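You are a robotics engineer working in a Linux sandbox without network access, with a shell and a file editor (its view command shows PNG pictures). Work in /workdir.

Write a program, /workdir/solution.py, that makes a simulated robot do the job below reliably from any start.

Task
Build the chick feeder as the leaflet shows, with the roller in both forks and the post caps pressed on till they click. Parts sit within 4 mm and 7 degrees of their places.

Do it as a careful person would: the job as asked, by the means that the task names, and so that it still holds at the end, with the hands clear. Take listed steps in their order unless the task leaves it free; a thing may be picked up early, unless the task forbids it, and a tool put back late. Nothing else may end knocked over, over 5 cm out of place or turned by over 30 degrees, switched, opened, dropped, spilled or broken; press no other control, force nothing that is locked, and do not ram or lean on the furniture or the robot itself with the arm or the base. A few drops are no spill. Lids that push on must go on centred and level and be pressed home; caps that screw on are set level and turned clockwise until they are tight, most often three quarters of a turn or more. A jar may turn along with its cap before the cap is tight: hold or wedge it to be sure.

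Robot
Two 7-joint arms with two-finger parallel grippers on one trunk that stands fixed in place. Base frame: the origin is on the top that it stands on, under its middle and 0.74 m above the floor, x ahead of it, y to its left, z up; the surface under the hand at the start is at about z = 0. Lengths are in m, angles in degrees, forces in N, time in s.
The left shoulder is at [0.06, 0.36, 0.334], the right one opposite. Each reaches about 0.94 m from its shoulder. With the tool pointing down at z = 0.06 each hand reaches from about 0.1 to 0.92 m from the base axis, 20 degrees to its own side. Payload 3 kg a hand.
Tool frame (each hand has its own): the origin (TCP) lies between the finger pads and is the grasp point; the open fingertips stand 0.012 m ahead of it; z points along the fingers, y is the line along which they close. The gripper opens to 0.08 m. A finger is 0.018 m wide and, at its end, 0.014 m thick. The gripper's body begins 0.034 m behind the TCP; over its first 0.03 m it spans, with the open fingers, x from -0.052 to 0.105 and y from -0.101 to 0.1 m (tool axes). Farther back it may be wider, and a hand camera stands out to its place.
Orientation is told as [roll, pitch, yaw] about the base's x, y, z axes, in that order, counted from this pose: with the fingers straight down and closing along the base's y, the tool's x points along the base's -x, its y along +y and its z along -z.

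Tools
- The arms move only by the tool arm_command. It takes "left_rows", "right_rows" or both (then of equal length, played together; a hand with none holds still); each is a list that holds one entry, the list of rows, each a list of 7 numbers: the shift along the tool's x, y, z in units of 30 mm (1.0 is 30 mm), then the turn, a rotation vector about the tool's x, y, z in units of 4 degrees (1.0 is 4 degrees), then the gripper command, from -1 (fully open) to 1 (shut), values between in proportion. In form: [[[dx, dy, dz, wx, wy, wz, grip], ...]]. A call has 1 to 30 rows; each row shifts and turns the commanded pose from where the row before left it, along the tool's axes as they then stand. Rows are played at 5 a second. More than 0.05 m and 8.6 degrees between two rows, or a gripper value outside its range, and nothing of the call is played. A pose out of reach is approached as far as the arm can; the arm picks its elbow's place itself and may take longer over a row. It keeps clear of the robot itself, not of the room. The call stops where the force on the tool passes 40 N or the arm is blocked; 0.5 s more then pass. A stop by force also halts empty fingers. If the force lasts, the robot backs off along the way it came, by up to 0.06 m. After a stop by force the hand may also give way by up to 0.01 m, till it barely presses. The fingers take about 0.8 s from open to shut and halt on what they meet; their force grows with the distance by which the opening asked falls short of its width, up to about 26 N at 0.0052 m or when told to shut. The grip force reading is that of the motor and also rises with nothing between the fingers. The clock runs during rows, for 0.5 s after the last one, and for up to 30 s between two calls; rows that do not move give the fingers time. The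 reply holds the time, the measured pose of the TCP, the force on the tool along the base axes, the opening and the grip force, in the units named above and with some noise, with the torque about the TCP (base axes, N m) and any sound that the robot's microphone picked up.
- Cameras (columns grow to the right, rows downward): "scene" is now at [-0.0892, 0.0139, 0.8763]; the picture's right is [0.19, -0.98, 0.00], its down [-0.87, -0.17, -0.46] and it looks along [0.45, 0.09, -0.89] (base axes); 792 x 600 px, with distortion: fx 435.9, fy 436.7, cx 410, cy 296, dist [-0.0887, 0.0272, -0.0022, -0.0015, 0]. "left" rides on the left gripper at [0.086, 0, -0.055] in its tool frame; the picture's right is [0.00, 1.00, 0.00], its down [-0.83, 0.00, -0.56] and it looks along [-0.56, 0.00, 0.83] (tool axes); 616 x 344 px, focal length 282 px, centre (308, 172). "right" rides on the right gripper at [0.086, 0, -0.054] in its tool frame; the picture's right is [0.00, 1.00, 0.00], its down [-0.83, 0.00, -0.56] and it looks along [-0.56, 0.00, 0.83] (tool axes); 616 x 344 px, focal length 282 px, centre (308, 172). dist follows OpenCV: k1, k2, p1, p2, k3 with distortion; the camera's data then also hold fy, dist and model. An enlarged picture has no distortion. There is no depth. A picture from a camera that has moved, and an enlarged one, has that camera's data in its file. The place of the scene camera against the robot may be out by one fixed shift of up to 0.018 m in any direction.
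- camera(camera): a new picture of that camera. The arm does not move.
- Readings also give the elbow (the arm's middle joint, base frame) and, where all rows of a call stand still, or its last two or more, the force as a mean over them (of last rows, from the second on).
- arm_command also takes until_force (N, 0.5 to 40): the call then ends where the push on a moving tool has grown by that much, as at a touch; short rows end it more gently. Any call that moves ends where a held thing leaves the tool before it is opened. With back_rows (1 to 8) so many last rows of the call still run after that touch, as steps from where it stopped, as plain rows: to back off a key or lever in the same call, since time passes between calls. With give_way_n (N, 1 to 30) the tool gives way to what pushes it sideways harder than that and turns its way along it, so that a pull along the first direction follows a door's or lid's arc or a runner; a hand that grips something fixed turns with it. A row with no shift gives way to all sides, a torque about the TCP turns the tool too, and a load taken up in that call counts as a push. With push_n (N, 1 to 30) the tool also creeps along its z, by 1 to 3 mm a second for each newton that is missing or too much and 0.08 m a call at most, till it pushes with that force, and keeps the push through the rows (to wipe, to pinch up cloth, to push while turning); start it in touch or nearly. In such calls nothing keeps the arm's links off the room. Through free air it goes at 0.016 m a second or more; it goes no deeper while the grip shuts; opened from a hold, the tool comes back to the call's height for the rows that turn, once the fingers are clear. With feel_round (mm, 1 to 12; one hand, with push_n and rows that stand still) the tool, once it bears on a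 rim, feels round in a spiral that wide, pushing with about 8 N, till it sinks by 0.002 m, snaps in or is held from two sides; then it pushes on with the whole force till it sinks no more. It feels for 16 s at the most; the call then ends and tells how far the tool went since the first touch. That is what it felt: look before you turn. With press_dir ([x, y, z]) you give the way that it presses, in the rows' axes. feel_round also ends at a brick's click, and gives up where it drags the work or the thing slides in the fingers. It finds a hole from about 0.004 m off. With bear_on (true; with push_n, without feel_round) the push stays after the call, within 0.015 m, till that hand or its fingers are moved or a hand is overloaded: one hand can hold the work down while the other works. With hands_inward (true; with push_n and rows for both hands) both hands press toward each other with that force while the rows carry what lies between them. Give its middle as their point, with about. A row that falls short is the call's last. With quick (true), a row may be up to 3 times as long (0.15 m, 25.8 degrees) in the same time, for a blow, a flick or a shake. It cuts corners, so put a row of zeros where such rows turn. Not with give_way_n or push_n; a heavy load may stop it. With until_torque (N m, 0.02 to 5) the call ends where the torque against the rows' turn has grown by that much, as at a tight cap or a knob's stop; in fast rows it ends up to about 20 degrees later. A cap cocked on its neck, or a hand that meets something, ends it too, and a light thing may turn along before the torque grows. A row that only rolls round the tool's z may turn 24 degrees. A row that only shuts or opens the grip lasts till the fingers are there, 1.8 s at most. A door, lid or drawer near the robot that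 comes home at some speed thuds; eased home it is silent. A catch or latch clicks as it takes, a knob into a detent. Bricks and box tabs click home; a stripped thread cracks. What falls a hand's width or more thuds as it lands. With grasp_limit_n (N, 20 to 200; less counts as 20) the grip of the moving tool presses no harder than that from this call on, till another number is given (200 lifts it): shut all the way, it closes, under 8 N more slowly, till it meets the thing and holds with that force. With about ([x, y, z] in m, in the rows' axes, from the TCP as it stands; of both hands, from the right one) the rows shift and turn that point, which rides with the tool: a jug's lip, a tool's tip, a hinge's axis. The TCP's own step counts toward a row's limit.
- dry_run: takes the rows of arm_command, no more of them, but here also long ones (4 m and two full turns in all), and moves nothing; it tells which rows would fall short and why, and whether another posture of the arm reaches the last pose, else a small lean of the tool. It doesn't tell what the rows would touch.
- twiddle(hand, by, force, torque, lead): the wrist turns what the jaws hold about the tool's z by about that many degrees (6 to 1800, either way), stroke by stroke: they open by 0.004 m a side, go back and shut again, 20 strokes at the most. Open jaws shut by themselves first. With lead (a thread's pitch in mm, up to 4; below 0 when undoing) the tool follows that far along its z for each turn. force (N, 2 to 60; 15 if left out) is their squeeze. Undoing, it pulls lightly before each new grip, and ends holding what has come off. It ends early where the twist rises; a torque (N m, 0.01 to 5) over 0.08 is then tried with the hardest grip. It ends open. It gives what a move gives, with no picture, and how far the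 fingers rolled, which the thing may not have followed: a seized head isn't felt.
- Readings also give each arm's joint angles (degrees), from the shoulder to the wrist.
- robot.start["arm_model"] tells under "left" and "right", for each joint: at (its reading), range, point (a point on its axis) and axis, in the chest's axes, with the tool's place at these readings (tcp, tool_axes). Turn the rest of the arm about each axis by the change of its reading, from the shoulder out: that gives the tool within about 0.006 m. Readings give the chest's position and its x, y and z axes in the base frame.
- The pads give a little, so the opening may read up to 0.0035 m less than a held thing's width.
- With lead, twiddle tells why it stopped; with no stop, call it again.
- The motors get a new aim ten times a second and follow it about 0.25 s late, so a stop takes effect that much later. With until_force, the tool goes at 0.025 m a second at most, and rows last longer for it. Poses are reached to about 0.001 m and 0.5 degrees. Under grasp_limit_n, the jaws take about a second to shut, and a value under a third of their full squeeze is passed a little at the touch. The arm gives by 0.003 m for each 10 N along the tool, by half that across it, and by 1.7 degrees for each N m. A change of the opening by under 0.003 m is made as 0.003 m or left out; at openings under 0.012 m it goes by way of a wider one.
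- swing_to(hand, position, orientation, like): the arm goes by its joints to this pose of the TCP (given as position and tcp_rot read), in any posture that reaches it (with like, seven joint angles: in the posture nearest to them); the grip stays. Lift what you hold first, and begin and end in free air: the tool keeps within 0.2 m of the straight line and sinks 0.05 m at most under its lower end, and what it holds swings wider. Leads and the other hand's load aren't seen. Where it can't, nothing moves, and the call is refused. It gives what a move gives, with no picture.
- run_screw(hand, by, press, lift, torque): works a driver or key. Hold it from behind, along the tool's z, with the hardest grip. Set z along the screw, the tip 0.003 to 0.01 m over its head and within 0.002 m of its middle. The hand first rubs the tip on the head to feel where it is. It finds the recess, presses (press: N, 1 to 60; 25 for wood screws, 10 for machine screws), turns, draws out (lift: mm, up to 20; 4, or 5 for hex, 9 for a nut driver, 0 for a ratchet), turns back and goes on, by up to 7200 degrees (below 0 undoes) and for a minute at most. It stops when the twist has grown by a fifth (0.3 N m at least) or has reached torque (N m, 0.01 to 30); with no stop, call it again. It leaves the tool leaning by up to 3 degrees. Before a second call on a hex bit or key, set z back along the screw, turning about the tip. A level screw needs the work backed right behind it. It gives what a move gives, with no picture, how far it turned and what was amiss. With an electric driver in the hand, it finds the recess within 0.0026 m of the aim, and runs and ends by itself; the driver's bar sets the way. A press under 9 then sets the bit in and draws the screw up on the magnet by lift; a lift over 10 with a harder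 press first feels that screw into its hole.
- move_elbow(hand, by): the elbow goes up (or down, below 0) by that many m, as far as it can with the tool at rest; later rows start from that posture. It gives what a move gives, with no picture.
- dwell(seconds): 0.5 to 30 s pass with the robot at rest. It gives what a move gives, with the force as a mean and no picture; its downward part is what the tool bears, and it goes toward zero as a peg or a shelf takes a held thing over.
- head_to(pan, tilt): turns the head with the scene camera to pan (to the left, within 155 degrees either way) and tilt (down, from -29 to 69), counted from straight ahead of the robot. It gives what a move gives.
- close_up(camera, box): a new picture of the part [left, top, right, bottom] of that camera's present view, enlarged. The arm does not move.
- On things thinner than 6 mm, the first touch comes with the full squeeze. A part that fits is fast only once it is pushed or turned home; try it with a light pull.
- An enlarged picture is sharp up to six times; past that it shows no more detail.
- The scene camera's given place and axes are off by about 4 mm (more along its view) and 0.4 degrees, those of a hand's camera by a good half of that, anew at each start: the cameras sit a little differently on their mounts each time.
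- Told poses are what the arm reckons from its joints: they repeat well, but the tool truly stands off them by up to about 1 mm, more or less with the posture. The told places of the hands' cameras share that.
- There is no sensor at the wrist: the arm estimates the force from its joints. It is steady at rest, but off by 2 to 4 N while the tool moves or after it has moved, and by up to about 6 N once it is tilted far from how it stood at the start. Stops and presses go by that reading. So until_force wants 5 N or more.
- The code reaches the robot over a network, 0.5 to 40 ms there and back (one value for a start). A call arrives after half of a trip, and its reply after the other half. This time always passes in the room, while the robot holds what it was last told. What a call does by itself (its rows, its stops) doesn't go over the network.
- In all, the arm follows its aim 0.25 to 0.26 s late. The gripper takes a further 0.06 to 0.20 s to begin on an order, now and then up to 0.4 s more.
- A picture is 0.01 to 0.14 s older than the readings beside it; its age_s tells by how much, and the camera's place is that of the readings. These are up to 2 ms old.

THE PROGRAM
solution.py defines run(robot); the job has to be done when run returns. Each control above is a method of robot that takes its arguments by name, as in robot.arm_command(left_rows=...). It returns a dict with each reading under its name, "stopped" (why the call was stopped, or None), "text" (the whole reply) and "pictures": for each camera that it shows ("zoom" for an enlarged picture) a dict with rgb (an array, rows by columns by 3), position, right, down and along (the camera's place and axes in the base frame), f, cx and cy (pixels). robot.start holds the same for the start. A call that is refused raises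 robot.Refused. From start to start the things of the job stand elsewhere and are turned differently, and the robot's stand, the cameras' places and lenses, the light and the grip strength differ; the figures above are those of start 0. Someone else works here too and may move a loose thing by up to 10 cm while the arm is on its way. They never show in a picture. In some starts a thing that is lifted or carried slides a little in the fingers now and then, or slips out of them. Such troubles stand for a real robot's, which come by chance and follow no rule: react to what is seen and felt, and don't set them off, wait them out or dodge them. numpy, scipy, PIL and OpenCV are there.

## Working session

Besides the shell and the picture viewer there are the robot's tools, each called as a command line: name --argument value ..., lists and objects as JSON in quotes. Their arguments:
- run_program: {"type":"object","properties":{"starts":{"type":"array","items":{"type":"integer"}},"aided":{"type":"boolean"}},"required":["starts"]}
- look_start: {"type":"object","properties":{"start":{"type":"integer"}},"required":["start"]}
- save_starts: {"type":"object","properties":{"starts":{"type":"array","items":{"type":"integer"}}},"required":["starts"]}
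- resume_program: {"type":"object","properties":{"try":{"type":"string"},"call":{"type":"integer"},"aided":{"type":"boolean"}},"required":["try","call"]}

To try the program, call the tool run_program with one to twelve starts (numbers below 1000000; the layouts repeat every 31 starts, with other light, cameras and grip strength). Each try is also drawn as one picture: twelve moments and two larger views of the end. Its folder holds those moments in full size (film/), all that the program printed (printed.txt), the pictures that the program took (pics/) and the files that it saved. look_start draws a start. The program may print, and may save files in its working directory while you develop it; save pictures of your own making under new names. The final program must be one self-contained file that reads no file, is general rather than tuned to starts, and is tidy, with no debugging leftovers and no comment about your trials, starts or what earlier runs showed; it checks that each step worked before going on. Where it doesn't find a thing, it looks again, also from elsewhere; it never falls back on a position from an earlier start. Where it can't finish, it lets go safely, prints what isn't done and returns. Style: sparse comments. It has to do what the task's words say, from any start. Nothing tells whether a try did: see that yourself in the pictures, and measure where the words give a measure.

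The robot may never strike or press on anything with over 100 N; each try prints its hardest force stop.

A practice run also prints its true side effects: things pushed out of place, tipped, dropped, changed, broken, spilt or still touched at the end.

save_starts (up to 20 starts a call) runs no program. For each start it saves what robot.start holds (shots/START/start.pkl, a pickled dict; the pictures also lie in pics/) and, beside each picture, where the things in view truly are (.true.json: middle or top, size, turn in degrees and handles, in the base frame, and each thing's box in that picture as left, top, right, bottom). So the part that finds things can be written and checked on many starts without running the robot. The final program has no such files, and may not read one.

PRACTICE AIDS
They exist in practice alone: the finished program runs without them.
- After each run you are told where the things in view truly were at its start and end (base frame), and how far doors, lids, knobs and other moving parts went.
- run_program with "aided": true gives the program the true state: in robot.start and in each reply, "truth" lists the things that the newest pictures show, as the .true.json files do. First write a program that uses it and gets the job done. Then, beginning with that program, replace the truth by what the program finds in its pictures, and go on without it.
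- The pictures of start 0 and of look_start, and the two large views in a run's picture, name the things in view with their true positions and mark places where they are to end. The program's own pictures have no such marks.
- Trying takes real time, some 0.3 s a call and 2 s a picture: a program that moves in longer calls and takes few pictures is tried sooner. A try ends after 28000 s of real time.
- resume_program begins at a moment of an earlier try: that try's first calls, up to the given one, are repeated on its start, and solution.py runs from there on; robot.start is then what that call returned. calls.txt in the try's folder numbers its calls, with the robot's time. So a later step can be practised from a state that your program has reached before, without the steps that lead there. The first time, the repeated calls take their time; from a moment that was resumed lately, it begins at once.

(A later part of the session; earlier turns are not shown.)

```bash
cd /workdir && cat src/e_kin.py src/f_rig.py
```

```text
# ---------------------------------------------------------------- the arms' geometry

CAMERA = pose((0.0855, 0, -0.0545), np.array([[0, -0.8273, -0.5617], [1, 0, 0], [0, -0.5617, 0.8273]]))
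PALM = Shape("palm", [box(22, 103, (-64, -33)), box(32, 103, (-108, -64)), box((-54, -20), 18, (-80, -40)),
                      box(25, 92, (-148, -108)), box(44, 44, (-200, -100))])
BOOM = Shape("boom", [box((74, 110), 17, (-84, -48)), box((20, 80), 8, (-100, -66))])
FINGER = Shape("finger", [box(9, (0, 14), (-9, 12)), box(10, (6, 20), (-20, -9)), box(11, (10, 27), (-34, -20))])
FOOT = Shape("foot", [box((-155, 22), 97, (0, 30)), box((-150, 52), 72, (0, 100)), box((-100, 72), 45, (0, 145))])
MAST = Shape("mast", [box(50, 25, (0, 48)), box(25, 50, (0, 48)), box(39, 39, (0, 80)), box((-130, 76), 27, (75, 116))],
             rods=[(np.array([0, 0, 0.11]), np.array([-0.17, 0, 0.78]), 20 * MM)])
HEAD = Shape("head", [box((-220, -20), 90, (780, 950))])
KNUCKLE = Shape("knuckle", [box(52, 52, 52)])


def hand_at(T, width, boom=True):
    fingers = [(FINGER, T @ side @ shift(y=width / 2)) for side in (np.eye(4), HALF_TURN[0])]
    return fingers + [(PALM, T)] + [(BOOM, T)] * boom


def beads(placed):
    """Middles and radii of balls that roughly fill the shapes."""
    middles, radii = [], []
    for shape, T in placed:
        for frame, half in shape.blocks:
            counts = np.ceil(half / max(1.3 * half.min(), 12 * MM)).astype(int)
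            cells = itertools.product(*((2 * np.arange(n) + 1) / n - 1 for n in counts))
            middles.append(carry(T @ frame, np.array(list(cells)) * half))
            radii.append(np.full(counts.prod(), 0.85 * np.linalg.norm(half / counts)))
    return np.vstack(middles), np.concatenate(radii)


def rolls(axis, angles):
    """Rotations about one axis, or one axis each, by many angles."""
    return Rotation.from_rotvec(axis * np.asarray(angles)[:, None]).as_matrix()


def dot(a, b):
    return (a * b).sum(-1)


def angle_about(axis, u, v):
    return np.arctan2(dot(axis, np.cross(u, v)), dot(u, v) - dot(axis, u) * dot(axis, v))


def angles_for(axis, u, v, value):
    """The two turns of u about the axis after which u . v has that value; NaN where there are none."""
    fixed = dot(axis, u) * dot(axis, v)
    ratio = (value - fixed) / np.maximum(np.hypot(dot(axis, np.cross(u, v)), dot(u, v) - fixed), 1e-9)
    swing = np.where(np.abs(ratio) <= 1, np.arccos(np.clip(ratio, -1, 1)), np.nan)
    return angle_about(axis, u, v)[:, None] + swing[:, None] * (-1, 1)


class Arm:
    """Forward and inverse kinematics of one arm, with balls that wrap its links. Angles in degrees."""

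    def __init__(self, model, chest):
        self.at = np.array(model["at"], float)
        self.low, self.high = np.array(model["range"], float).T
        self.point = carry(chest, model["point"])
        self.axis = unit(np.array(model["axis"]) @ chest[:3, :3].T)
        self.tool = chest @ pose(model["tcp"], Rotation.from_matrix(np.array(model["tool_axes"]).T).as_matrix())
        shoulder, top, elbow, wrist = self.point[[0, 2, 3, 4]]
        back = self.axis[4] * np.sign(self.axis[4] @ (elbow - wrist))
        balls = [(0, shoulder - UP * d, 0.06) for d in (0.16, 0.09)]
        balls += [(1, shoulder + self.axis[1] * d, 0.066) for d in (-0.06, 0, 0.06)]
        balls += [(1, shoulder + (top - shoulder) * k, 0.06) for k in (0.3, 0.55, 0.8)]
        self.trunk = len(balls)
        balls += [(2, elbow + self.axis[3] * d, 0.062) for d in (-0.05, 0.05)]
        balls += [(3, wrist + back * d, 0.06) for d in (0.34, 0.27, 0.2)]
        self.wrist = len(balls)
        balls += [(4, wrist + back * d + self.axis[5] * s, 0.048) for d in (0.13, 0.06, 0) for s in (-0.06, 0.06)]
        balls += [(5, wrist, 0.055)] + [(6, carry(self.tool, (0, 0, z)), 0.052) for z in (-0.25, -0.2)]
        self.link, self.ball, self.radius = (np.array(column) for column in zip(*balls))

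    def links(self, q):
        R, t, motions = np.tile(np.eye(3), (len(q), 1, 1)), np.zeros((len(q), 3)), []
        for point, axis, angle in zip(self.point, self.axis, ((q - self.at) * DEG).T):
            step = rolls(axis, angle)
            t = t + (R @ (point - step @ point)[..., None])[..., 0]
            R = R @ step
            motions.append((R, t))
        return np.stack([R for R, _ in motions], 1), np.stack([t for _, t in motions], 1)

    def place(self, q):
        """The tool's poses and the middles of the balls at these postures."""
        R, t = self.links(q)
        tools = np.tile(np.eye(4), (len(q), 1, 1))
        tools[:, :3, :3], tools[:, :3, 3] = R[:, 6], t[:, 6]
        return tools @ self.tool, (R[:, self.link] @ self.ball[..., None])[..., 0] + t[:, self.link]

    def postures(self, T, last=None):
        """Joint angles that put the tool at T: all of them, for each given angle of the last joint."""
        a, (shoulder, elbow, wrist, flange) = self.axis, self.point[[0, 3, 4, 6]]
        last = np.arange(self.low[6] + 2, self.high[6], 1.0) if last is None else last
        moved = T @ inverse(self.tool)
        undo = rolls(a[6], (self.at[6] - last) * DEG)
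        s = {"q7": (last - self.at[6]) * DEG, "hand": moved[:3, :3] @ undo,
             "reach": carry(moved, undo @ (wrist - flange) + flange) - shoulder}

        def branch(name, angles):
            rows, columns = np.nonzero(np.isfinite(angles))
            s.update({key: value[rows] for key, value in s.items()})
            s[name] = angles[rows, columns]
            return len(rows)

        fore, upper = wrist - elbow, shoulder - elbow
        value = (fore @ fore + upper @ upper - dot(s["reach"], s["reach"])) / 2
        if not branch("q4", angles_for(a[3], np.tile(fore, (len(last), 1)), upper, value)):
            return np.zeros((0, 7))
        s["bend"] = rolls(a[3], s["q4"])
        bent, way = unit(s["bend"] @ fore - upper), unit(s["reach"])
        hinge = unit(np.cross(bent, way))
        s["aim"] = rolls(hinge, angle_about(hinge, bent, way))
        if not branch("swivel", angles_for(way, s["aim"] @ s["bend"] @ a[4], s["hand"] @ a[5], a[4] @ a[5])):
            return np.zeros((0, 7))
        s["arm"] = rolls(unit(s["reach"]), s["swivel"]) @ s["aim"]
        lean = np.clip(s["arm"] @ a[2] @ a[0], -0.999999, 0.999999)
        if not branch("q2", angles_for(a[1], np.tile(a[2], (len(lean), 1)), a[0], lean)):
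            return np.zeros((0, 7))
        second = rolls(a[1], s["q2"])
        q1 = angle_about(a[0], second @ a[2], s["arm"] @ a[2])
        q3 = angle_about(a[2], a[1], (rolls(a[0], q1) @ second).transpose(0, 2, 1) @ s["arm"] @ a[1])
        rest = (s["arm"] @ s["bend"]).transpose(0, 2, 1) @ s["hand"]
        q5 = angle_about(a[4], a[5], rest @ a[5])
        q6 = angle_about(a[5], a[4], rolls(a[4], -q5) @ rest @ a[4])
        q = np.column_stack([q1, s["q2"], q3, s["q4"], q5, q6, s["q7"]]) / DEG + self.at
        q = (q - self.low) % 360 + self.low
        return q[self.slack(q).min(1) > 1.5]

    def slack(self, q):
        return np.minimum(q - self.low, self.high - q)

    def strain(self, q):
        """Low for postures well inside the joints' ranges, with the elbow up and the wrist plain."""
        tight = np.maximum(0, 1 - self.slack(q) / (35, 25, 35, 15, 35, 25, 30))
        return 4 * (tight ** 2).sum(1) + (q[:, 2] / 90) ** 2 + (q[:, 4] / 120) ** 2 + (q[:, 0] / 170) ** 2

    def follow(self, q, T):
        """The posture at T that the arm would slip into from q nearby, or None."""
        options = self.postures(T, q[6] + 30 * np.linspace(-1, 1, 121) ** 3 + np.linspace(-6, 6, 121))
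        if not len(options):
            return None
        change = np.abs(options - q)
        best = np.argmin(((change / 25) ** 2).sum(1) + self.strain(options))
        return options[best] if change[best].max() < 40 else None


# ---------------------------------------------------------------- the robot

OPEN = 0.08
FINEST = np.array([MM] * 3 + [0.5 * DEG] * 3)


class Dropped(Trouble):
    """The part has left the fingers."""


class Refusal(Trouble):
    """The robot will not make a move."""


def numbers(array):
    return np.asarray(array, float).tolist()


def raised(T, height, way=UP):
    return shift(*(way * height)) @ T


class Hand:
    """One arm. T is where its tool is, aim where it was told to be, hold the part's pose in the tool's frame."""

    def __init__(self, name, arm):
        self.name, self.arm = name, arm
        self.grip, self.way = -1.0, UP
        self.part = self.hold = self.held_width = self.way_out = None
        high = pose((0.45, arm.point[0, 1], 0.6)) @ POINTING_DOWN
        options = arm.postures(high)
        self.park = high, options[arm.strain(options).argmin()]

    def read(self, reply):
        def value(key):
            return np.array(reply[f"{self.name}_{key}"], float)

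        self.T = pose(value("position")) @ spin(*value("tcp_rot")) @ POINTING_DOWN
        self.q, self.force = value("joint angles"), value("wrist_force")
        self.width = float(value("gripper_width"))

    def empty(self):
        return self.width < self.held_width - min(self.held_width / 2, 6 * MM)

    def load(self):
        return [(self.part.shape, self.hold)] if self.part else []

    def blocks(self):
        """The hand and the arm as boxes that block a view."""
        return hand_at(self.T, self.width) + [(KNUCKLE, shift(*ball)) for ball in self.arm.place(self.q[None])[1][0]]

    def body(self):
        """Middles and radii of balls round the whole arm, its hand and what it holds."""
        middles, radii = beads(hand_at(np.eye(4), self.width) + self.load())
        return np.vstack([self.arm.place(self.q[None])[1][0], carry(self.T, middles)]), np.r_[self.arm.radius, radii]


class Rig:
    """Moves the hands and takes pictures."""

    def __init__(self, robot):
        self.robot, self.mounts, self.balance, self.heard = robot, Mounts(), {}, ""
        start = robot.start
        chest = pose(start["chest position"], np.array(start["chest axes"]).T)
        self.hands = [Hand(name, Arm(start["arm_model"][name], chest)) for name in HANDS]
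        self.trunk = [(MAST, np.eye(4))] + [(FOOT, shift(*hand.arm.point[0, :2])) for hand in self.hands]
        self.note(start)
        for hand in self.hands:
            hand.aim = hand.T
            hand.lens = carry(inverse(hand.T), start["pictures"][hand.name]["position"])

    def note(self, reply):
        for hand in self.hands:
            hand.read(reply)
        self.heard += str(reply.get("heard") or "")
        return reply

    def clicked(self):
        return "snap" in self.heard or "click" in self.heard

    def other(self, hand):
        return self.hands[hand is self.hands[0]]

    def moved(self, hand, reply, aim):
        self.note(reply)
        hand.aim = hand.T if aim is None or reply["stopped"] else aim
        if hand.part and hand.empty():
            raise Dropped(f"the {hand.part.shape.name} slipped out of the fingers")
        return reply["stopped"]

    def glide(self, hand, target, step=0.025, **options):
        """A straight move. Tells why it was stopped, if it was."""
        distance, angle = apart(hand.aim, target)
        count = int(np.clip(np.ceil(max(distance / step, angle / min(7.0, 300 * step))), 1, 30))
        rows, T, delta = [], hand.aim, offset(hand.aim, target) / count
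        for _ in range(count):
            local = delta.reshape(2, 3) @ T[:3, :3]
            rows.append(numbers([*local[0] / 0.03, *local[1] / (4 * DEG), hand.grip]))
            T = nudged(T, delta)
        reply = self.robot.arm_command(**{f"{hand.name}_rows": [rows]}, **options)
        return self.moved(hand, reply, target)

    def go(self, hand, target, **options):
        """A straight move through free air, which has to arrive."""
        stopped = self.glide(hand, target, **options)
        distance, angle = apart(hand.T, target)
        if distance > 2 * MM or angle > 1.5:
            hand.aim = hand.T
        if distance > 8 * MM or angle > 4:
            raise (Trouble if stopped else Refusal)(f"the {hand.name} hand fell short by {distance / MM:.0f} mm")

    def trim(self, hand, target, point=(0, 0, 0)):
        """Brings a point of the tool as near to its place at the target as the arm's finest steps allow."""
        for _ in range(3):
            delta = np.rint(offset(hand.T, target) / FINEST * 0.9) * FINEST
            delta[:3] = 0
            delta[:3] = np.rint((carry(target, point) - carry(nudged(hand.T, delta), point)) / MM * 0.95) * MM
            if not delta.any() or self.glide(hand, nudged(hand.aim, delta), step=0.01):
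                return

    def feel(self, hand, **options):
        """Presses straight down from where the tool is."""
        down = numbers(-UP @ hand.T[:3, :3])
        rows = [[0.0] * 6 + [hand.grip]] * 5
        return self.moved(hand, self.robot.arm_command(**{f"{hand.name}_rows": [rows]}, press_dir=down, **options), None)

    def jaws(self, hand, width):
        grip = float(np.clip(1 - 2 * width / OPEN, -1, 1))
        if grip != hand.grip:
            hand.grip = grip
            self.note(self.robot.arm_command(**{f"{hand.name}_rows": [[[0.0] * 6 + [grip]] * 2]}))

    def swing(self, hand, T, q):
        angles = Rotation.from_matrix((T @ inverse(POINTING_DOWN))[:3, :3]).as_euler("xyz", degrees=True)
        try:
            reply = self.robot.swing_to(hand=hand.name, position=numbers(T[:3, 3]), orientation=numbers(angles),
                                        like=numbers(q))
        except self.robot.Refused as refusal:
            raise Refusal(f"the {hand.name} arm cannot swing there: {refusal}")
        if self.moved(hand, reply, T):
            raise Trouble(f"the {hand.name} arm was stopped on its way")

    def view(self, picture, camera):
        blockers = list(self.trunk)
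        for hand in self.hands:
            if camera == hand.name:
                blockers += hand_at(hand.T, hand.width, boom=False)
                picture = dict(picture, position=carry(hand.T, hand.lens))  # the tool's reading is the finer one
            else:
                blockers += hand.blocks()
        return View(picture, camera, self.mounts.mend[camera], blockers, self.balance.get(camera, 1.0))

    def look(self, camera):
        return self.view(self.robot.camera(camera=camera)["pictures"][camera], camera)

    def zoom(self, frame):
        return self.view(self.robot.close_up(camera="scene", box=[int(e) for e in frame])["pictures"]["zoom"], "scene")

    def overview(self):
        """The whole table from the head, put together from enlarged pictures."""
        self.head = self.look("scene")
        view = copy.copy(self.head)
        width, height = view.size * 0.4
        far, near = np.clip(view.project([(0.72, 0, 0), (-0.05, 0, 0)])[0][:, 1], 0, view.size[1])
        frames = [(left, top, left + width, top + height)
                  for top in (far, near - height) for left in np.linspace(0, view.size[0] - width, 3)]
        view.sharpen([self.zoom(frame) for frame in frames], 2.5)
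        return view

    def close_up(self, points):
        """An enlarged picture of these points from the head."""
        camera = self.head
        pixels = camera.project(points)[0]
        half = np.maximum(np.ptp(pixels, axis=0) / 2 + 12, camera.size / 12)
        half = min((half / camera.size).max(), 0.5) * camera.size
        middle = np.clip((pixels.min(0) + pixels.max(0)) / 2, half, camera.size - half)
        return self.zoom([*(middle - half), *(middle + half)])
```

```bash
cd /workdir && cat src/g_plan.py
```

```text
# ---------------------------------------------------------------- the room and the ways through it

JIG = Shape("jig", [box(186, 76, (-38, -25))])
STAND = Shape("stand", [box((0, 195), 210, (0, 4))])
RACKS = {HOOP: Shape("rack", [box(18, 55, (0, 20))]), DIVIDER: Shape("rack", [box(21, 34, (0, 17))]),
         POST: Shape("rack", [box(28, 28, (0, 26))])}


class Part:
    """A part at T. Its rest is its pose on the table, but for a turn about the vertical and a level shift."""

    def __init__(self, shape, T, rest):
        self.shape, self.T, self.rest = shape, T, rest
        self.built = self.held = self.handy = False
        self.failed = []
        self.settle()

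    def settle(self):
        if self.rest is not None:
            flat = self.T @ inverse(self.rest)
            lean = -np.arcsin(flat[2, 0]) / DEG * leans(self.shape, self.rest)
            self.T = pose((*flat[:2, 3], 0)) @ spin(z=heading_of(flat)) @ self.rest @ spin(y=lean)

    def distrust(self, hand, grasp):
        """What a grasp costs for being like those that have failed."""
        alike = [np.linalg.norm(old.T[:3, 3] - grasp.T[:3, 3]) < 12 * MM and abs(old.T[:3, 1] @ grasp.T[:3, 1]) > 0.9
                 for _, old in self.failed]
        return sum(alike) + 1.5 * self.failed.count((hand, grasp))

    @property
    def middle(self):
        return carry(self.T, self.shape.middle)


class Room:
    """What stands where."""

    def __init__(self, trunk, low, high):
        self.low, self.high = low, high
        (_, right), (far, left) = low / MM, high / MM
        beyond = [box((far + 50, far + 400), 2000, 1500), box(2000, (right - 400, right - 60), 1500),
                  box(2000, (left + 150, left + 900), (0, 290))]
        self.bounds = trunk + [(HEAD, np.eye(4)), (Shape("walls", beyond), np.eye(4))]
        self.fixed, self.parts, self.base = [], [], None
        self.to_come = []  # parts imagined in their places, when planning ahead

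    def on_table(self, points):
        return ((points[:, :2] > self.low) & (points[:, :2] < self.high)).all(1)

    def things(self, *without):
        gone = [shape for shape, _ in self.to_come]
        parts = [(p.shape, p.T) for p in self.parts if not p.held and p not in without and p.shape not in gone]
        return self.fixed + [(BASE, self.base), (JIG, self.base)] + parts + self.to_come

    def beside_base(self):
        return [thing for thing in self.things() if thing[0] not in (BASE, JIG)]

    def solids(self, *without):
        return Solids(self.bounds + self.things(*without))

    def loose(self, shape):
        return [p for p in self.parts if p.shape is shape and not p.built and not p.held]


class Grasp:
    """A way to take a part: T is the tool's pose in the part's frame before the jaws shut, shut the pose after.

    A grasp that is askew or aside lets the jaws turn or push the part into line.
    """

    def __init__(self, point, heading, width, cost, tilt=0, along=0, aside=0, askew=0):
        self.width, self.pushes = width * MM, bool(aside or askew)
        self.cost = cost + (tilt / 14) ** 2 + abs(aside) / 5 + (askew / 18) ** 2
        self.fine = abs(tilt) <= 30 and self.cost < 7
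        rise = 12 * np.cos(tilt * DEG) + 9 * abs(np.sin(tilt * DEG)) - 12
        centre, lean = shift(*np.array(point) * MM + UP * rise * MM) @ spin(z=heading), spin(y=tilt) @ POINTING_DOWN
        self.shut = centre @ shift(x=along * MM) @ lean
        self.T = centre @ spin(z=askew) @ shift(along * MM, aside * MM) @ lean
        across_jaws = width * (np.cos(askew * DEG) + abs(np.sin(askew * DEG)))
        self.opening = min((across_jaws + 18 + 2 * abs(aside)) * MM, OPEN)


def grasps(point, heading, width, cost=0.0, tilts=(15, 30, 45), alongs=(), asides=(), askews=(), lean=15):
    def both(values):
        return [0] + [s * v for v in values for s in (-1, 1)]

    return [Grasp(point, heading + side, width, cost + abs(along) / lean, tilt, along, aside, askew)
            for side, tilt, along, aside, askew in itertools.product((0, 180), *map(both, (tilts, alongs, asides, askews)))]


GRASPS = {
    TROUGH: grasps((0, 0, 26), 0, 56, alongs=(35, 70, 100)),
    DIVIDER: grasps((0, 0, 52), 0, 50) + grasps((0, 0, 52), 90, 5, 0.5),
    HOOP: grasps((0, 0, 93.7), 90, 5, tilts=(15, 30)),
    POST: grasps((0, 0, 133), 0, 26, tilts=(15, 30)) + grasps((0, 0, 133), 90, 26, 0.5, tilts=(15, 30)),
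    ROLLER: grasps((0, 0, 3), 0, 26, alongs=(30, 60, 90, 120), asides=(20,)) + [
        grasp for end in (-147, 147) for grasp in grasps((end, 0, 2), 0, 6, 12.0)],
    CAP: [grasp for heading in (0, 90) for grasp in grasps(
        (0, 0, 15), heading, 34, tilts=(15, 30, 45, 60), alongs=(13,), asides=(12,), askews=(20, 38), lean=2)],
}
HOVER = 0.085
Plan = namedtuple("Plan", "cost part hand grasp seat")


class Planner:
    """Chooses postures and ways that keep an arm, its hand and its load clear of everything."""

    def __init__(self, rig, room):
        self.rig, self.room = rig, room

    def hand_gap(self, T, width, solids):
        """How far the hand is from coming too near to anything; below zero it is."""
        fingers, body = hand_at(T, width)[:2], hand_at(T, width)[2:]
        lowest = min(carry(P, shape.corners)[:, 2].min() for shape, P in fingers + body)
        if lowest < 1.5 * MM or Solids(fingers).gap(solids) < 0.8 * MM:
            return -1.0
        return Solids(body).gap(solids) - 5 * MM

    def arm_gap(self, hand, q, solids, other, tool=None):
        """The least distance from the arm to anything at each posture; with tool, also from these balls on it."""
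        arm = hand.arm
        tools, balls = arm.place(q)
        own, own_radii = beads(hand_at(np.eye(4), OPEN / 2)) if tool is None else tool
        own = own @ tools[:, :3, :3].transpose(0, 2, 1) + tools[:, None, :3, 3]
        moving = np.concatenate([balls[:, arm.trunk:], own], 1)
        radii = np.r_[arm.radius[arm.trunk:], own_radii]
        count = len(radii) if tool else len(arm.radius) - arm.trunk
        room = solids.distance(moving[:, :count].reshape(-1, 3)).reshape(len(q), -1)
        gap = (np.minimum(room, moving[:, :count, 2]) - radii[:count]).min(1)
        fore = arm.wrist - arm.trunk
        between = np.linalg.norm(moving[:, fore:, None] - balls[:, None, :arm.trunk], axis=3)
        gap = np.minimum(gap, (between - radii[fore:, None] - arm.radius[:arm.trunk]).min((1, 2)) - 0.03)
        between = cdist(moving.reshape(-1, 3), other[0]) - other[1]
        return np.minimum(gap, (between.min(1).reshape(len(q), -1) - radii).min(1) - 0.03)

    def parked_body(self, hand):
        idle = copy.copy(hand)
        (idle.T, idle.q), idle.part = hand.park, None
        return idle.body()

    def reach(self, hand, poses, width, solids, other, give=0.0):
        """The cost and the first posture of going through the poses, or None. Give narrows the margins."""
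        gaps, arm, most = [], hand.arm, 9 + give / MM
        for T in poses[::-1]:
            gaps.append(self.hand_gap(T, width, solids))
            if gaps[-1] < -give:
                return None
        options = arm.postures(poses[-1])
        if not len(options):
            return None
        options = options[np.argsort(arm.strain(options))]
        options = options[np.sort(np.unique(np.rint(options[:, :6] / 10), axis=0, return_index=True)[1])[:40]]
        room = self.arm_gap(hand, options, solids, other)
        costs = np.where(room > 5 * MM - give, arm.strain(options) + 20 * np.maximum(0, 0.05 - room), np.inf)
        for _ in range(3):
            q, cost = options[costs.argmin()], costs.min()
            costs[np.abs(options - q).max(1) < 25] = np.inf
            for T in poses[-2::-1]:
                q = arm.follow(q, T) if cost < most else None
                if q is None or self.arm_gap(hand, q[None], solids, other)[0] < 5 * MM - give:
                    break
                cost = max(cost, arm.strain(q[None])[0])
            else:
                if cost < most:
                    return cost + 80 * max(0, 0.015 - min(gaps)), q
        return None

    def approach(self, hand, T, width, solids, other, height=HOVER, give=0.0):
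        """The cost, the direction and the first posture of the best way in to T, or None."""
        leaning = T[2, 2] > -0.99 and height == HOVER
        for way in [UP] + [-T[:3, 2], unit(-T[:3, 2] * (2, 2, 1))] * bool(leaning):
            found = self.reach(hand, [raised(T, h, way) for h in np.linspace(height, 0, 4)], width, solids, other, give)
            if found:
                return found[0], way, found[1]
        return None

    def plan(self, part, seats, height, fine=True):
        """The best hand, grasp, way in, posture and seat for taking the part to one of the seats, or None."""
        around, there = self.room.solids(), self.room.solids(part)
        others = {hand: self.parked_body(self.rig.other(hand)) for hand in self.rig.hands}
        best, known = None, {}
        cradled = Solids([(part.shape, part.T)]).gap(Solids(self.room.fixed)) < 5 * MM
        options = [(grasp.cost + part.distrust(hand, grasp), grasp, hand)
                   for grasp, hand in itertools.product(GRASPS[part.shape], self.rig.hands)
                   if (grasp.fine or not fine) and not (cradled and grasp.pushes)]
        for least, grasp, hand in sorted(options, key=lambda option: option[0]):
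            if best and least + 0.4 > best.cost:
                break
            pick = self.approach(hand, part.T @ grasp.T, grasp.opening, around, others[hand])
            for seat in seats if pick else ():
                T = seat @ grasp.shut
                key = (hand, grasp.width, *np.round(T, 3).ravel())
                if key not in known:
                    known[key] = self.approach(hand, T, grasp.width + 12 * MM, there, others[hand], height)
                if known[key]:
                    travel = np.abs(np.r_[known[key][2] - pick[2], pick[2] - hand.q]).sum() / 1500
                    cost = least + pick[0] + known[key][0] + travel
                    if not best or cost < best.cost:
                        best = Plan(cost, part, hand, grasp, seat)
        return best

    def plan_ahead(self, part, seats, height, to_come):
        self.room.to_come = to_come
        plan = self.plan(part, seats, height)
        self.room.to_come = []
        return plan

    def free_spots(self, part, seats, height, to_come=(), count=3):
        """Poses on the open table from which the part can well be taken to its seats."""
        solids, was = self.room.solids(part), part.T
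        spots = grid(np.arange(150, 720, 40), np.arange(-640, 641, 40), 0)
        spots = spots[self.room.on_table(spots + (0.1, 0.1, 0)) & self.room.on_table(spots - (0.1, 0.1, 0))]
        heading = heading_of(was)
        options = []
        for turned in range(0, 180 if part.shape is not CAP else 90, 30):
            rest = spin(z=heading + turned) @ LOOKS[part.shape].rests[0]
            points = carry(raised(rest, 0.02), LOOKS[part.shape].core[::3])
            room = solids.distance((spots[:, None] + points).reshape(-1, 3)).reshape(len(spots), -1).min(1)
            costs = np.linalg.norm(spots - part.middle, axis=1) + 8 * np.maximum(0, 0.09 - room)
            options += [(costs[i], shift(*spots[i]) @ rest) for i in np.flatnonzero(room > 0.04)]
        tried, found = [], []
        for _, T in sorted(options, key=lambda o: o[0]):
            if len(found) < count and len(tried) < 25 and all(apart(T, other)[0] > 0.07 for other in tried):
                tried.append(T)
                part.T = T
                plan = self.plan_ahead(part, seats, height, list(to_come))
                found += [T] * bool(plan and plan.cost < 2.5)
        part.T = was
        return [T @ twin for T in found for twin in part.shape.twins if twin[2, 2] > 0]

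    def vantages(self, hands, points, distance, headings, slant):
        """Hands, poses and postures from which a camera sees the points, from about that far and that way."""
        miss = np.random.default_rng(0).normal(size=(1200, 6)) * np.linspace(0, 1.5, 1200)[:, None]
        heading = np.resize(headings, len(miss)) + 20 * miss[:, 0]
        sights = Rotation.from_euler("yz", np.column_stack([12 * miss[:, 1] - slant, heading]), degrees=True).apply(-UP)
        eyes = points.mean(0) - sights * distance * np.exp(0.2 * miss[:, 2:3])
        turns = np.column_stack([15 * miss[:, 3], 20 * miss[:, 4] + 0.7 * (34 - slant), heading + 40 * miss[:, 5]])
        options = []
        for eye, angles, cost in zip(eyes, turns, (miss ** 2) @ (1, 1, 1, 0.4, 0.2, 0.2)):
            T = shift(*eye) @ spin(*angles) @ POINTING_DOWN @ shift(*-CAMERA[:3, 3])
            seen = carry(inverse(T @ CAMERA), points)
            flat = seen[:, :2] / np.maximum(seen[:, 2:], MM)
            if (np.abs(flat) < (0.95, 0.55)).all():
                options.append((cost + 6 * (flat.mean(0) ** 2).sum(), eye, T))
        options.sort(key=lambda option: option[0])
        rooms = {hand: Solids(self.room.bounds + self.room.things() + self.rig.other(hand).blocks()) for hand in hands}
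        others, found = {hand: self.rig.other(hand).body() for hand in hands}, []
        for (cost, eye, T), hand in itertools.product(options, hands):
            while found and found[0][0] < cost + 1.5:
                yield found.pop(0)[1:]
            hidden = rooms[hand].hide(eye, points) | Solids(hand_at(T, hand.width, boom=False)).hide(eye, points)
            if hidden.mean() < 0.45 and self.hand_gap(T, hand.width, rooms[hand]) > 0.015:
                reached = self.reach(hand, [T], hand.width, rooms[hand], others[hand])
                if reached:
                    cost += 4 * hidden.mean() + reached[0] + np.abs(reached[1] - hand.q).sum() / 500
                    found = sorted(found + [(cost, hand, T, reached[1])], key=lambda option: option[0])
        yield from (option[1:] for option in found)

    def routes(self, hand, goal, refused=()):
        """Lists of postures that lead to the goal posture by swings that touch nothing, plain ones first."""
        arm, solids, other = hand.arm, self.room.solids(), self.rig.other(hand).body()
        tool, ends = beads(hand_at(np.eye(4), hand.width) + hand.load()), np.array([hand.q, goal])
        gaps, poses = self.arm_gap(hand, ends, solids, other, tool), arm.place(ends)[0]
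        lean = max(30, 10 + np.arccos(np.clip(-poses[:, 2, 2], -1, 1)).max() / DEG) if hand.part else 80

        def clear(a, b):
            if any(np.abs(np.array([a, b]) - leg).max() < 20 for leg in refused):
                return False
            path = np.linspace(a, b, int(np.abs(b - a).max() / 2.5) + 4)
            for some in (path[::-5], path):
                tools = arm.place(some)[0]
                away = np.linalg.norm(tools[:, None, :3, 3] - poses[:, :3, 3], axis=2)
                need = np.minimum(0.03, (gaps - 3 * MM + 0.08 * away).min(1))
                if (tools[:, 2, 2] > -np.cos(lean * DEG)).any() or (self.arm_gap(hand, some, solids, other, tool) < need).any():
                    return False
            return True

        def exits(q):
            found = [q]
            for way in (UP, unit((1, 0, 1)), unit((1, np.sign(arm.point[0, 1]), 1))):
                rung, T = q, arm.place(q[None])[0][0]
                for _ in range(6 if way is UP else 3):
                    T = raised(T, 0.06, way)
                    rung = arm.follow(rung, T) if T[2, 3] < 0.56 else None
                    if rung is None or not clear(q, rung):
                        break
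                    found.append(rung)
            return found

        def shortened(path):
            reached = next(i for i in range(len(path) - 1, 0, -1) if i == 1 or clear(path[0], path[i]))
            return [path[reached]] + (shortened(path[reached:]) if reached < len(path) - 1 else [])

        if clear(hand.q, goal):
            yield [goal]
        outs, ins = exits(hand.q), exits(goal)
        for i, j in sorted(itertools.product(range(len(outs)), range(len(ins))), key=lambda p: (sum(p), max(p)))[1:60]:
            if clear(outs[i], ins[j]):
                yield [outs[i]] * (i > 0) + [ins[j]] * (j > 0) + [goal]
        trees = [[[end[0]]] + [[end[0], q] for q in end[1:]] for end in (outs, ins)]  # each branch from its root on
        noise, weights = np.random.default_rng(0), np.array([1, 1, 0.8, 0.8, 0.4, 0.4, 0.2])
        for turn_of in range(1200):
            grown, met = trees[turn_of % 2], trees[1 - turn_of % 2]
            aim = noise.normal(grown[noise.integers(len(grown))][-1] + noise.random() * (ends[1 - turn_of % 2] - ends[turn_of % 2]) / 2,
                               noise.uniform(4, 20) / weights ** 0.5)
            branch = min(grown, key=lambda b: np.linalg.norm((b[-1] - aim) * weights))
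            if arm.slack(aim).min() > 4 and clear(branch[-1], aim):
                grown.append(branch + [aim])
                nearest = min(met, key=lambda b: np.linalg.norm((b[-1] - aim) * weights))
                if clear(aim, nearest[-1]):
                    yield shortened((grown[-1] + nearest[::-1])[::1 - 2 * (turn_of % 2)])
```

```bash
cd /workdir && sed -n 1,300p src/h_job.py
```

```text
# ---------------------------------------------------------------- the job

ATTEMPTS = 8


class Moved(Trouble):
    """The part is no longer where it was seen."""


class Blocked(Trouble):
    """The hand cannot get there."""


class Step:
    """A part's place on the base in mm, and how far above that place it starts to go in."""

    def __init__(self, shape, x, z, entry):
        self.shape, self.place, self.entry = shape, shift(x * MM, 0, z * MM), entry * MM
        self.hover = self.entry + 0.04 + 0.4 * shape.half[0]  # a long part may have tipped in the fingers
        self.part = None


def leaflet_steps():
    return ([Step(TROUGH, 0, -7, 7)] + [Step(DIVIDER, x, -4, 37) for x in DIVIDER_AT]
            + [Step(HOOP, x, -22, 22) for x in HOOP_AT] + [Step(POST, x, -24, 24) for x in POST_AT]
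            + [Step(ROLLER, 0, 98, 36)] + [Step(CAP, x, 113, 8) for x in POST_AT])


def nearest_twin(shape, T, like):
    return min((T @ twin for twin in shape.twins), key=lambda option: apart(option, like)[1])


class Job:
    def __init__(self, robot):
        self.rig, self.steps = Rig(robot), leaflet_steps()
        self.room = self.planner = self.lost = None

    # ---- getting about

    def swing(self, hand, q, T=None, splits=4):
        """Swings to the posture q; in halves where the tool's way bows too far or the robot finds no way."""
        tools = hand.arm.place(np.linspace(hand.q, q, 9))[0]
        T, path = tools[-1] if T is None else T, tools[:, :3, 3]
        bow = np.linalg.norm(path - np.linspace(path[0], path[-1], 9), axis=1).max()
        if not splits or (bow < 0.15 and path[:, 2].min() > min(path[0, 2], path[-1, 2]) - 0.035):
            try:
                return self.rig.swing(hand, T, q)
            except Refusal:
                if apart(hand.T, T)[0] < 0.12 and bow < 0.01 and np.abs(q - hand.q).max() < 40:
                    return self.rig.go(hand, T)
                if not splits:
                    raise
        self.swing(hand, (hand.q + q) / 2, splits=splits - 1)
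        self.swing(hand, q, T, splits - 1)

    def travel(self, hand, T, q):
        """Swings to the pose T in the posture q."""
        refused = []
        while len(refused) < 5:
            route = next(self.planner.routes(hand, q, refused), None)
            if route is None:
                break
            try:
                for via in route:
                    self.swing(hand, via, T if via is route[-1] else None)
                return
            except Refusal:
                refused.append(np.array([hand.q, via]))
        raise Blocked(f"there is no clear way for the {hand.name} arm")

    def park(self, *hands):
        for hand in hands:
            if apart(hand.T, hand.park[0])[0] > 0.02:
                self.travel(hand, *hand.park)

    def peek(self, hands, points, distance, headings, slant=34, come_back=False):
        """A picture of the points from a hand's camera, or None where no hand gets there."""
        for hand, T, q in itertools.islice(self.planner.vantages(hands, points, distance, headings, slant), 3):
            start = hand.aim, hand.q
            try:
                self.travel(hand, T, q)
            except Blocked:
                continue
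            view = self.rig.look(hand.name)
            if come_back:
                self.travel(hand, *start)
            return view
        return None

    # ---- finding things

    def survey(self):
        rig = self.rig
        for hand in rig.hands:
            rig.glide(hand, raised(hand.T, max(0.0, 0.45 - hand.T[2, 3])), step=0.04)
            rig.swing(hand, *hand.park)
        for pan, tilt in ((0, 62), (12, 58), (-12, 58)):
            rig.robot.head_to(pan=pan, tilt=tilt)
            view = rig.overview()
            self.room = Room(rig.trunk, *table_top(view))
            bases = find(BASE, view, self.room.on_table, most=2)
            if bases and bases[0].support > 0.6:
                break
        else:
            raise Trouble("the base was not found")
        rig.mounts.add(view, bases[0])
        view.T = view.told @ rig.mounts.mend["scene"]
        self.planner, self.room.base = Planner(rig, self.room), rig.mounts.base
        view.balance = rig.balance["scene"] = colour_balance(view, self.room.base)
        for fit in find(LEAFLET, view, self.room.on_table):
            self.room.fixed += [(LEAFLET, fit.T), (STAND, fit.T @ spin(y=-29))]
        self.spot(view)
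        self.calibrate()
        self.search()
        view.T = view.told @ rig.mounts.mend["scene"]
        self.anchor(view)
        self.room.fixed += fixtures(view, self.room.things(), self.room.on_table)

    def calibrate(self):
        """Both hands look at the bare base from several sides, which tells how each camera sits."""
        rig, room = self.rig, self.room
        for hand in rig.hands:
            seen = 0
            for distance, heading in ((0.26, 90), (0.2, 0), (0.2, 180), (0.3, 270)):
                points = carry(room.base, grid((-60, 60), (-40, 40), 3))
                view = self.peek([hand], points, distance, [heading + heading_of(room.base) % 180 - 90])
                if view is None:
                    continue
                doubt = spread(3, 0.5) if seen else spread((10, 10, 4), (0.5, 0.5, 1))
                fit = Fit(BASE, room.base, doubt, [view], room.beside_base(), tries=300)
                if fit.support > 0.55:
                    rig.mounts.add(view, fit)
                    rig.balance.setdefault(hand.name, colour_balance(view, fit.T))
                    seen += 1
                    self.settle(rig.mounts.base)
            if not seen:
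                raise Trouble(f"the {hand.name} camera did not see the base")
            self.park(hand)

    def settle(self, base):
        """Moves all that the head has seen along with the base, to where the hands see it."""
        room = self.room
        change = shift(*(base - room.base)[:2, 3]) @ pose(room.base[:3, 3]) @ spin(
            z=heading_of(base) - heading_of(room.base)) @ pose(-room.base[:3, 3])
        room.base, room.fixed = base, [(shape, change @ T) for shape, T in room.fixed]
        for part in room.parts:
            part.T = change @ part.T

    def missing(self, shape):
        return sum(step.shape is shape for step in self.steps) - sum(p.shape is shape for p in self.room.parts)

    def spot(self, view, allowed=None):
        """Takes note of the missing parts that the picture shows."""
        room = self.room
        view.blockers += [(shape, T) for shape, T in room.fixed if shape is LEAFLET]
        for shape in GRASPS:
            if self.missing(shape):
                for fit in find(shape, view, allowed or room.on_table, room.things(), self.missing(shape)):
                    room.parts.append(Part(shape, fit.T, fit.rest))
                    rack = pose((*fit.T[:2, 3], 0)) @ spin(z=heading_of(fit.T))
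                    if shape in RACKS and all(apart(rack, T)[0] > 0.02 for _, T in room.fixed):
                        room.fixed.append((RACKS[shape], rack))

    def search(self):
        """Looks for missing parts with the hands' cameras, first where the head cannot see."""
        room = self.room
        spots = grid(np.arange(40, 800, 45), np.arange(-900, 900, 45), 10)
        spots = spots[room.on_table(spots) & (Solids(room.bounds + room.fixed).distance(spots) > 0.01)]
        worth = np.where(Solids(self.rig.head.blockers + room.things()).hide(self.rig.head.eye, spots), 1.0, 0.02)
        worth *= np.where(spots[:, 0] < 0.55, 1.0, 0.1)
        if self.lost is not None:
            worth += 5 * (np.linalg.norm(spots - self.lost, axis=1) < 0.15)
        for _ in range(24):
            if not any(self.missing(shape) for shape in GRASPS):
                return
            close = cdist(spots, spots) < 0.12
            best = (close @ worth + 0.1 * worth).argmax()
            view = self.peek(self.rig.hands, spots[best] + grid(0, 0, (0, 10, 20)), 0.3, np.random.default_rng(best).permutation(12) * 30)
            worth[close[best]] *= 0.5
            if view is not None:
                self.spot(view)
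                pixels, depth = view.project(spots)
                hidden = Solids(view.blockers + room.things()).hide(view.eye, spots)
                worth[view.shows(pixels, 25) & (depth < 0.42) & ~hidden] *= 0.02

    def review(self):
        """Looks over the table again, forgets the parts that have gone from their places and finds them anew."""
        room = self.room
        self.park(*self.rig.hands)
        view = self.rig.overview()
        self.anchor(view)
        for part in [p for shape in GRASPS for p in room.loose(shape)]:
            around = Solids(view.blockers + room.things(part))
            hidden = around.hide(view.eye, carry(part.T, LOOKS[part.shape].core)).mean()
            if hidden < 0.3 and tinge(part.shape, part.T, view, view.marks(LOOKS[part.shape].tint)) < 0.4:
                self.forget(part)
        self.spot(view)
        self.search()

    def anchor(self, view, held=()):
        """Corrects a picture's pose so that it shows the base where it is known to be."""
        room = self.room
        others = room.beside_base() + list(held)
        view.T = room.base @ inverse(Fit(BASE, room.base, spread(1.0, 0.1), [view], others, tries=30).T) @ view.T

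    def forget(self, part):
        self.room.parts.remove(part)
        self.lost = part.middle

    def sight(self, hand, part, views, doubt):
        """Adds a picture from the hand to the views and measures the loose part again."""
        shape, view, first = part.shape, self.rig.look(hand.name), not views
        views.append(view)
        if shape is ROLLER:
            views = [self.rig.close_up(carry(part.T, shape.corners))] + views
        part.settle()
        fit = Fit(shape, part.T, resting_doubt(shape, part.T, doubt), views, self.room.things(part))
        there = fit.supports[-1] > (0.52 if first else 0.44) - 0.25 * tinge(shape, fit.T, view, view.marks(LOOKS[shape].tint))
        if not there or (shape is ROLLER and fit.lengthwise < 0.25):
            self.forget(part)
            raise Moved(f"the {shape.name} has been moved")
        part.T = fit.T
        return fit

    # ---- picking up

    def pick(self, plan):
        rig, planner, (_, part, hand, grasp, _) = self.rig, self.planner, plan
        self.park(rig.other(hand))
        part.failed.append((hand, grasp))
        found = planner.approach(hand, part.T @ grasp.T, grasp.opening, self.room.solids(), rig.other(hand).body(), give=2 * MM)
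        if found is None:
            raise Trouble(f"the {part.shape.name} cannot be reached")
        _, way, q = found

        def over(height):
            return raised(part.T @ grasp.T, height, way)

        rig.jaws(hand, grasp.opening)
        self.travel(hand, over(HOVER), q)
        hand.way_out, views = hand.aim, []
        self.sight(hand, part, views, 3.0)
        for side in (-0.06, 0.06) * (grasp.width < 0.01):  # thin parts are seen edge on from straight above
            T = hand.aim @ shift(y=side)
            if planner.hand_gap(T, hand.width, self.room.solids()) > 0.01 and hand.arm.follow(hand.q, T) is not None:
                rig.go(hand, T)
                self.sight(hand, part, views, 2.0)
                rig.go(hand, over(HOVER - 0.02))
                break
        if planner.hand_gap(over(0), grasp.opening, self.room.solids()) < -1.5 * MM:
            raise Moved(f"the {part.shape.name} lies otherwise than it seemed")
        rig.go(hand, over(0.035))
        self.sight(hand, part, views, 1.5)
        rig.trim(hand, over(0.035))
        if rig.glide(hand, raised(hand.aim, -0.035, way), step=0.004, until_force=7):
            raise Trouble(f"the fingers met something beside the {part.shape.name}")
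        self.sight(hand, part, views, 1.0)
        rig.trim(hand, over(0))
        if apart(hand.T, over(0))[0] > 3 * MM:
            raise Trouble(f"the hand does not get to the {part.shape.name}")
        rig.jaws(hand, 0)
        if not -3.5 * MM < hand.width - grasp.width < 2.5 * MM:
            raise Trouble(f"the {part.shape.name} was not gripped well")
        hand.part, hand.held_width, part.held = part, hand.width, True
        miss = inverse(hand.T) @ part.T @ grasp.T
        hand.hold = shift(y=-miss[1, 3]) @ miss @ inverse(grasp.shut)  # the jaws centre the part
        lift = 0.008 if part.shape in (TROUGH, CAP) else 0.03
        if rig.glide(hand, raised(hand.aim, lift), step=0.006):
            hand.part, part.held = None, False
            raise Trouble(f"the {part.shape.name} does not come up")
        rig.go(hand, raised(hand.aim, HOVER - lift, way))
        hand.way_out = None

    # ---- putting in

    def taker(self, step):
        """The step already done whose part takes this step's part, unless the base does."""
        takers = [s for s in self.steps if s.part and s.shape is {DIVIDER: TROUGH, CAP: POST}.get(step.shape)]
        return min(takers, key=lambda s: apart(s.place, step.place)[0], default=None)

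    def seat(self, step, like=None):
        """Where the step's part belongs; of poses that look the same, the one most like the given one."""
        T, taker = self.room.base @ step.place, self.taker(step)
        if taker:
            T = nearest_twin(taker.shape, taker.part.T, self.room.base) @ inverse(taker.place) @ step.place
        return T if like is None else nearest_twin(step.shape, T, like)

    def seated(self, step, T, mm):
        """Whether the part at T is within that many mm of its place, with no corner standing higher than that."""
        seat, corners = self.seat(step, T), step.shape.corners
        distance, angle = apart(T, seat)
        return max(distance, *(carry(T, corners) - carry(seat, corners))[:, 2]) < mm * MM and angle < 5.5

    def watch(self, hand, step):
        """A picture of the held part from the side, by the other hand, if that gets there."""
        T, side = hand.T @ hand.hold, heading_of(hand.T) + 90
        points = carry(T, step.shape.middle + step.shape.half * grid((-1, 1), (-1, 1), (-1, 0)) * 1100)
        view = self.peek([self.rig.other(hand)], points, 0.25, [side, side + 180], slant=55, come_back=True)
```

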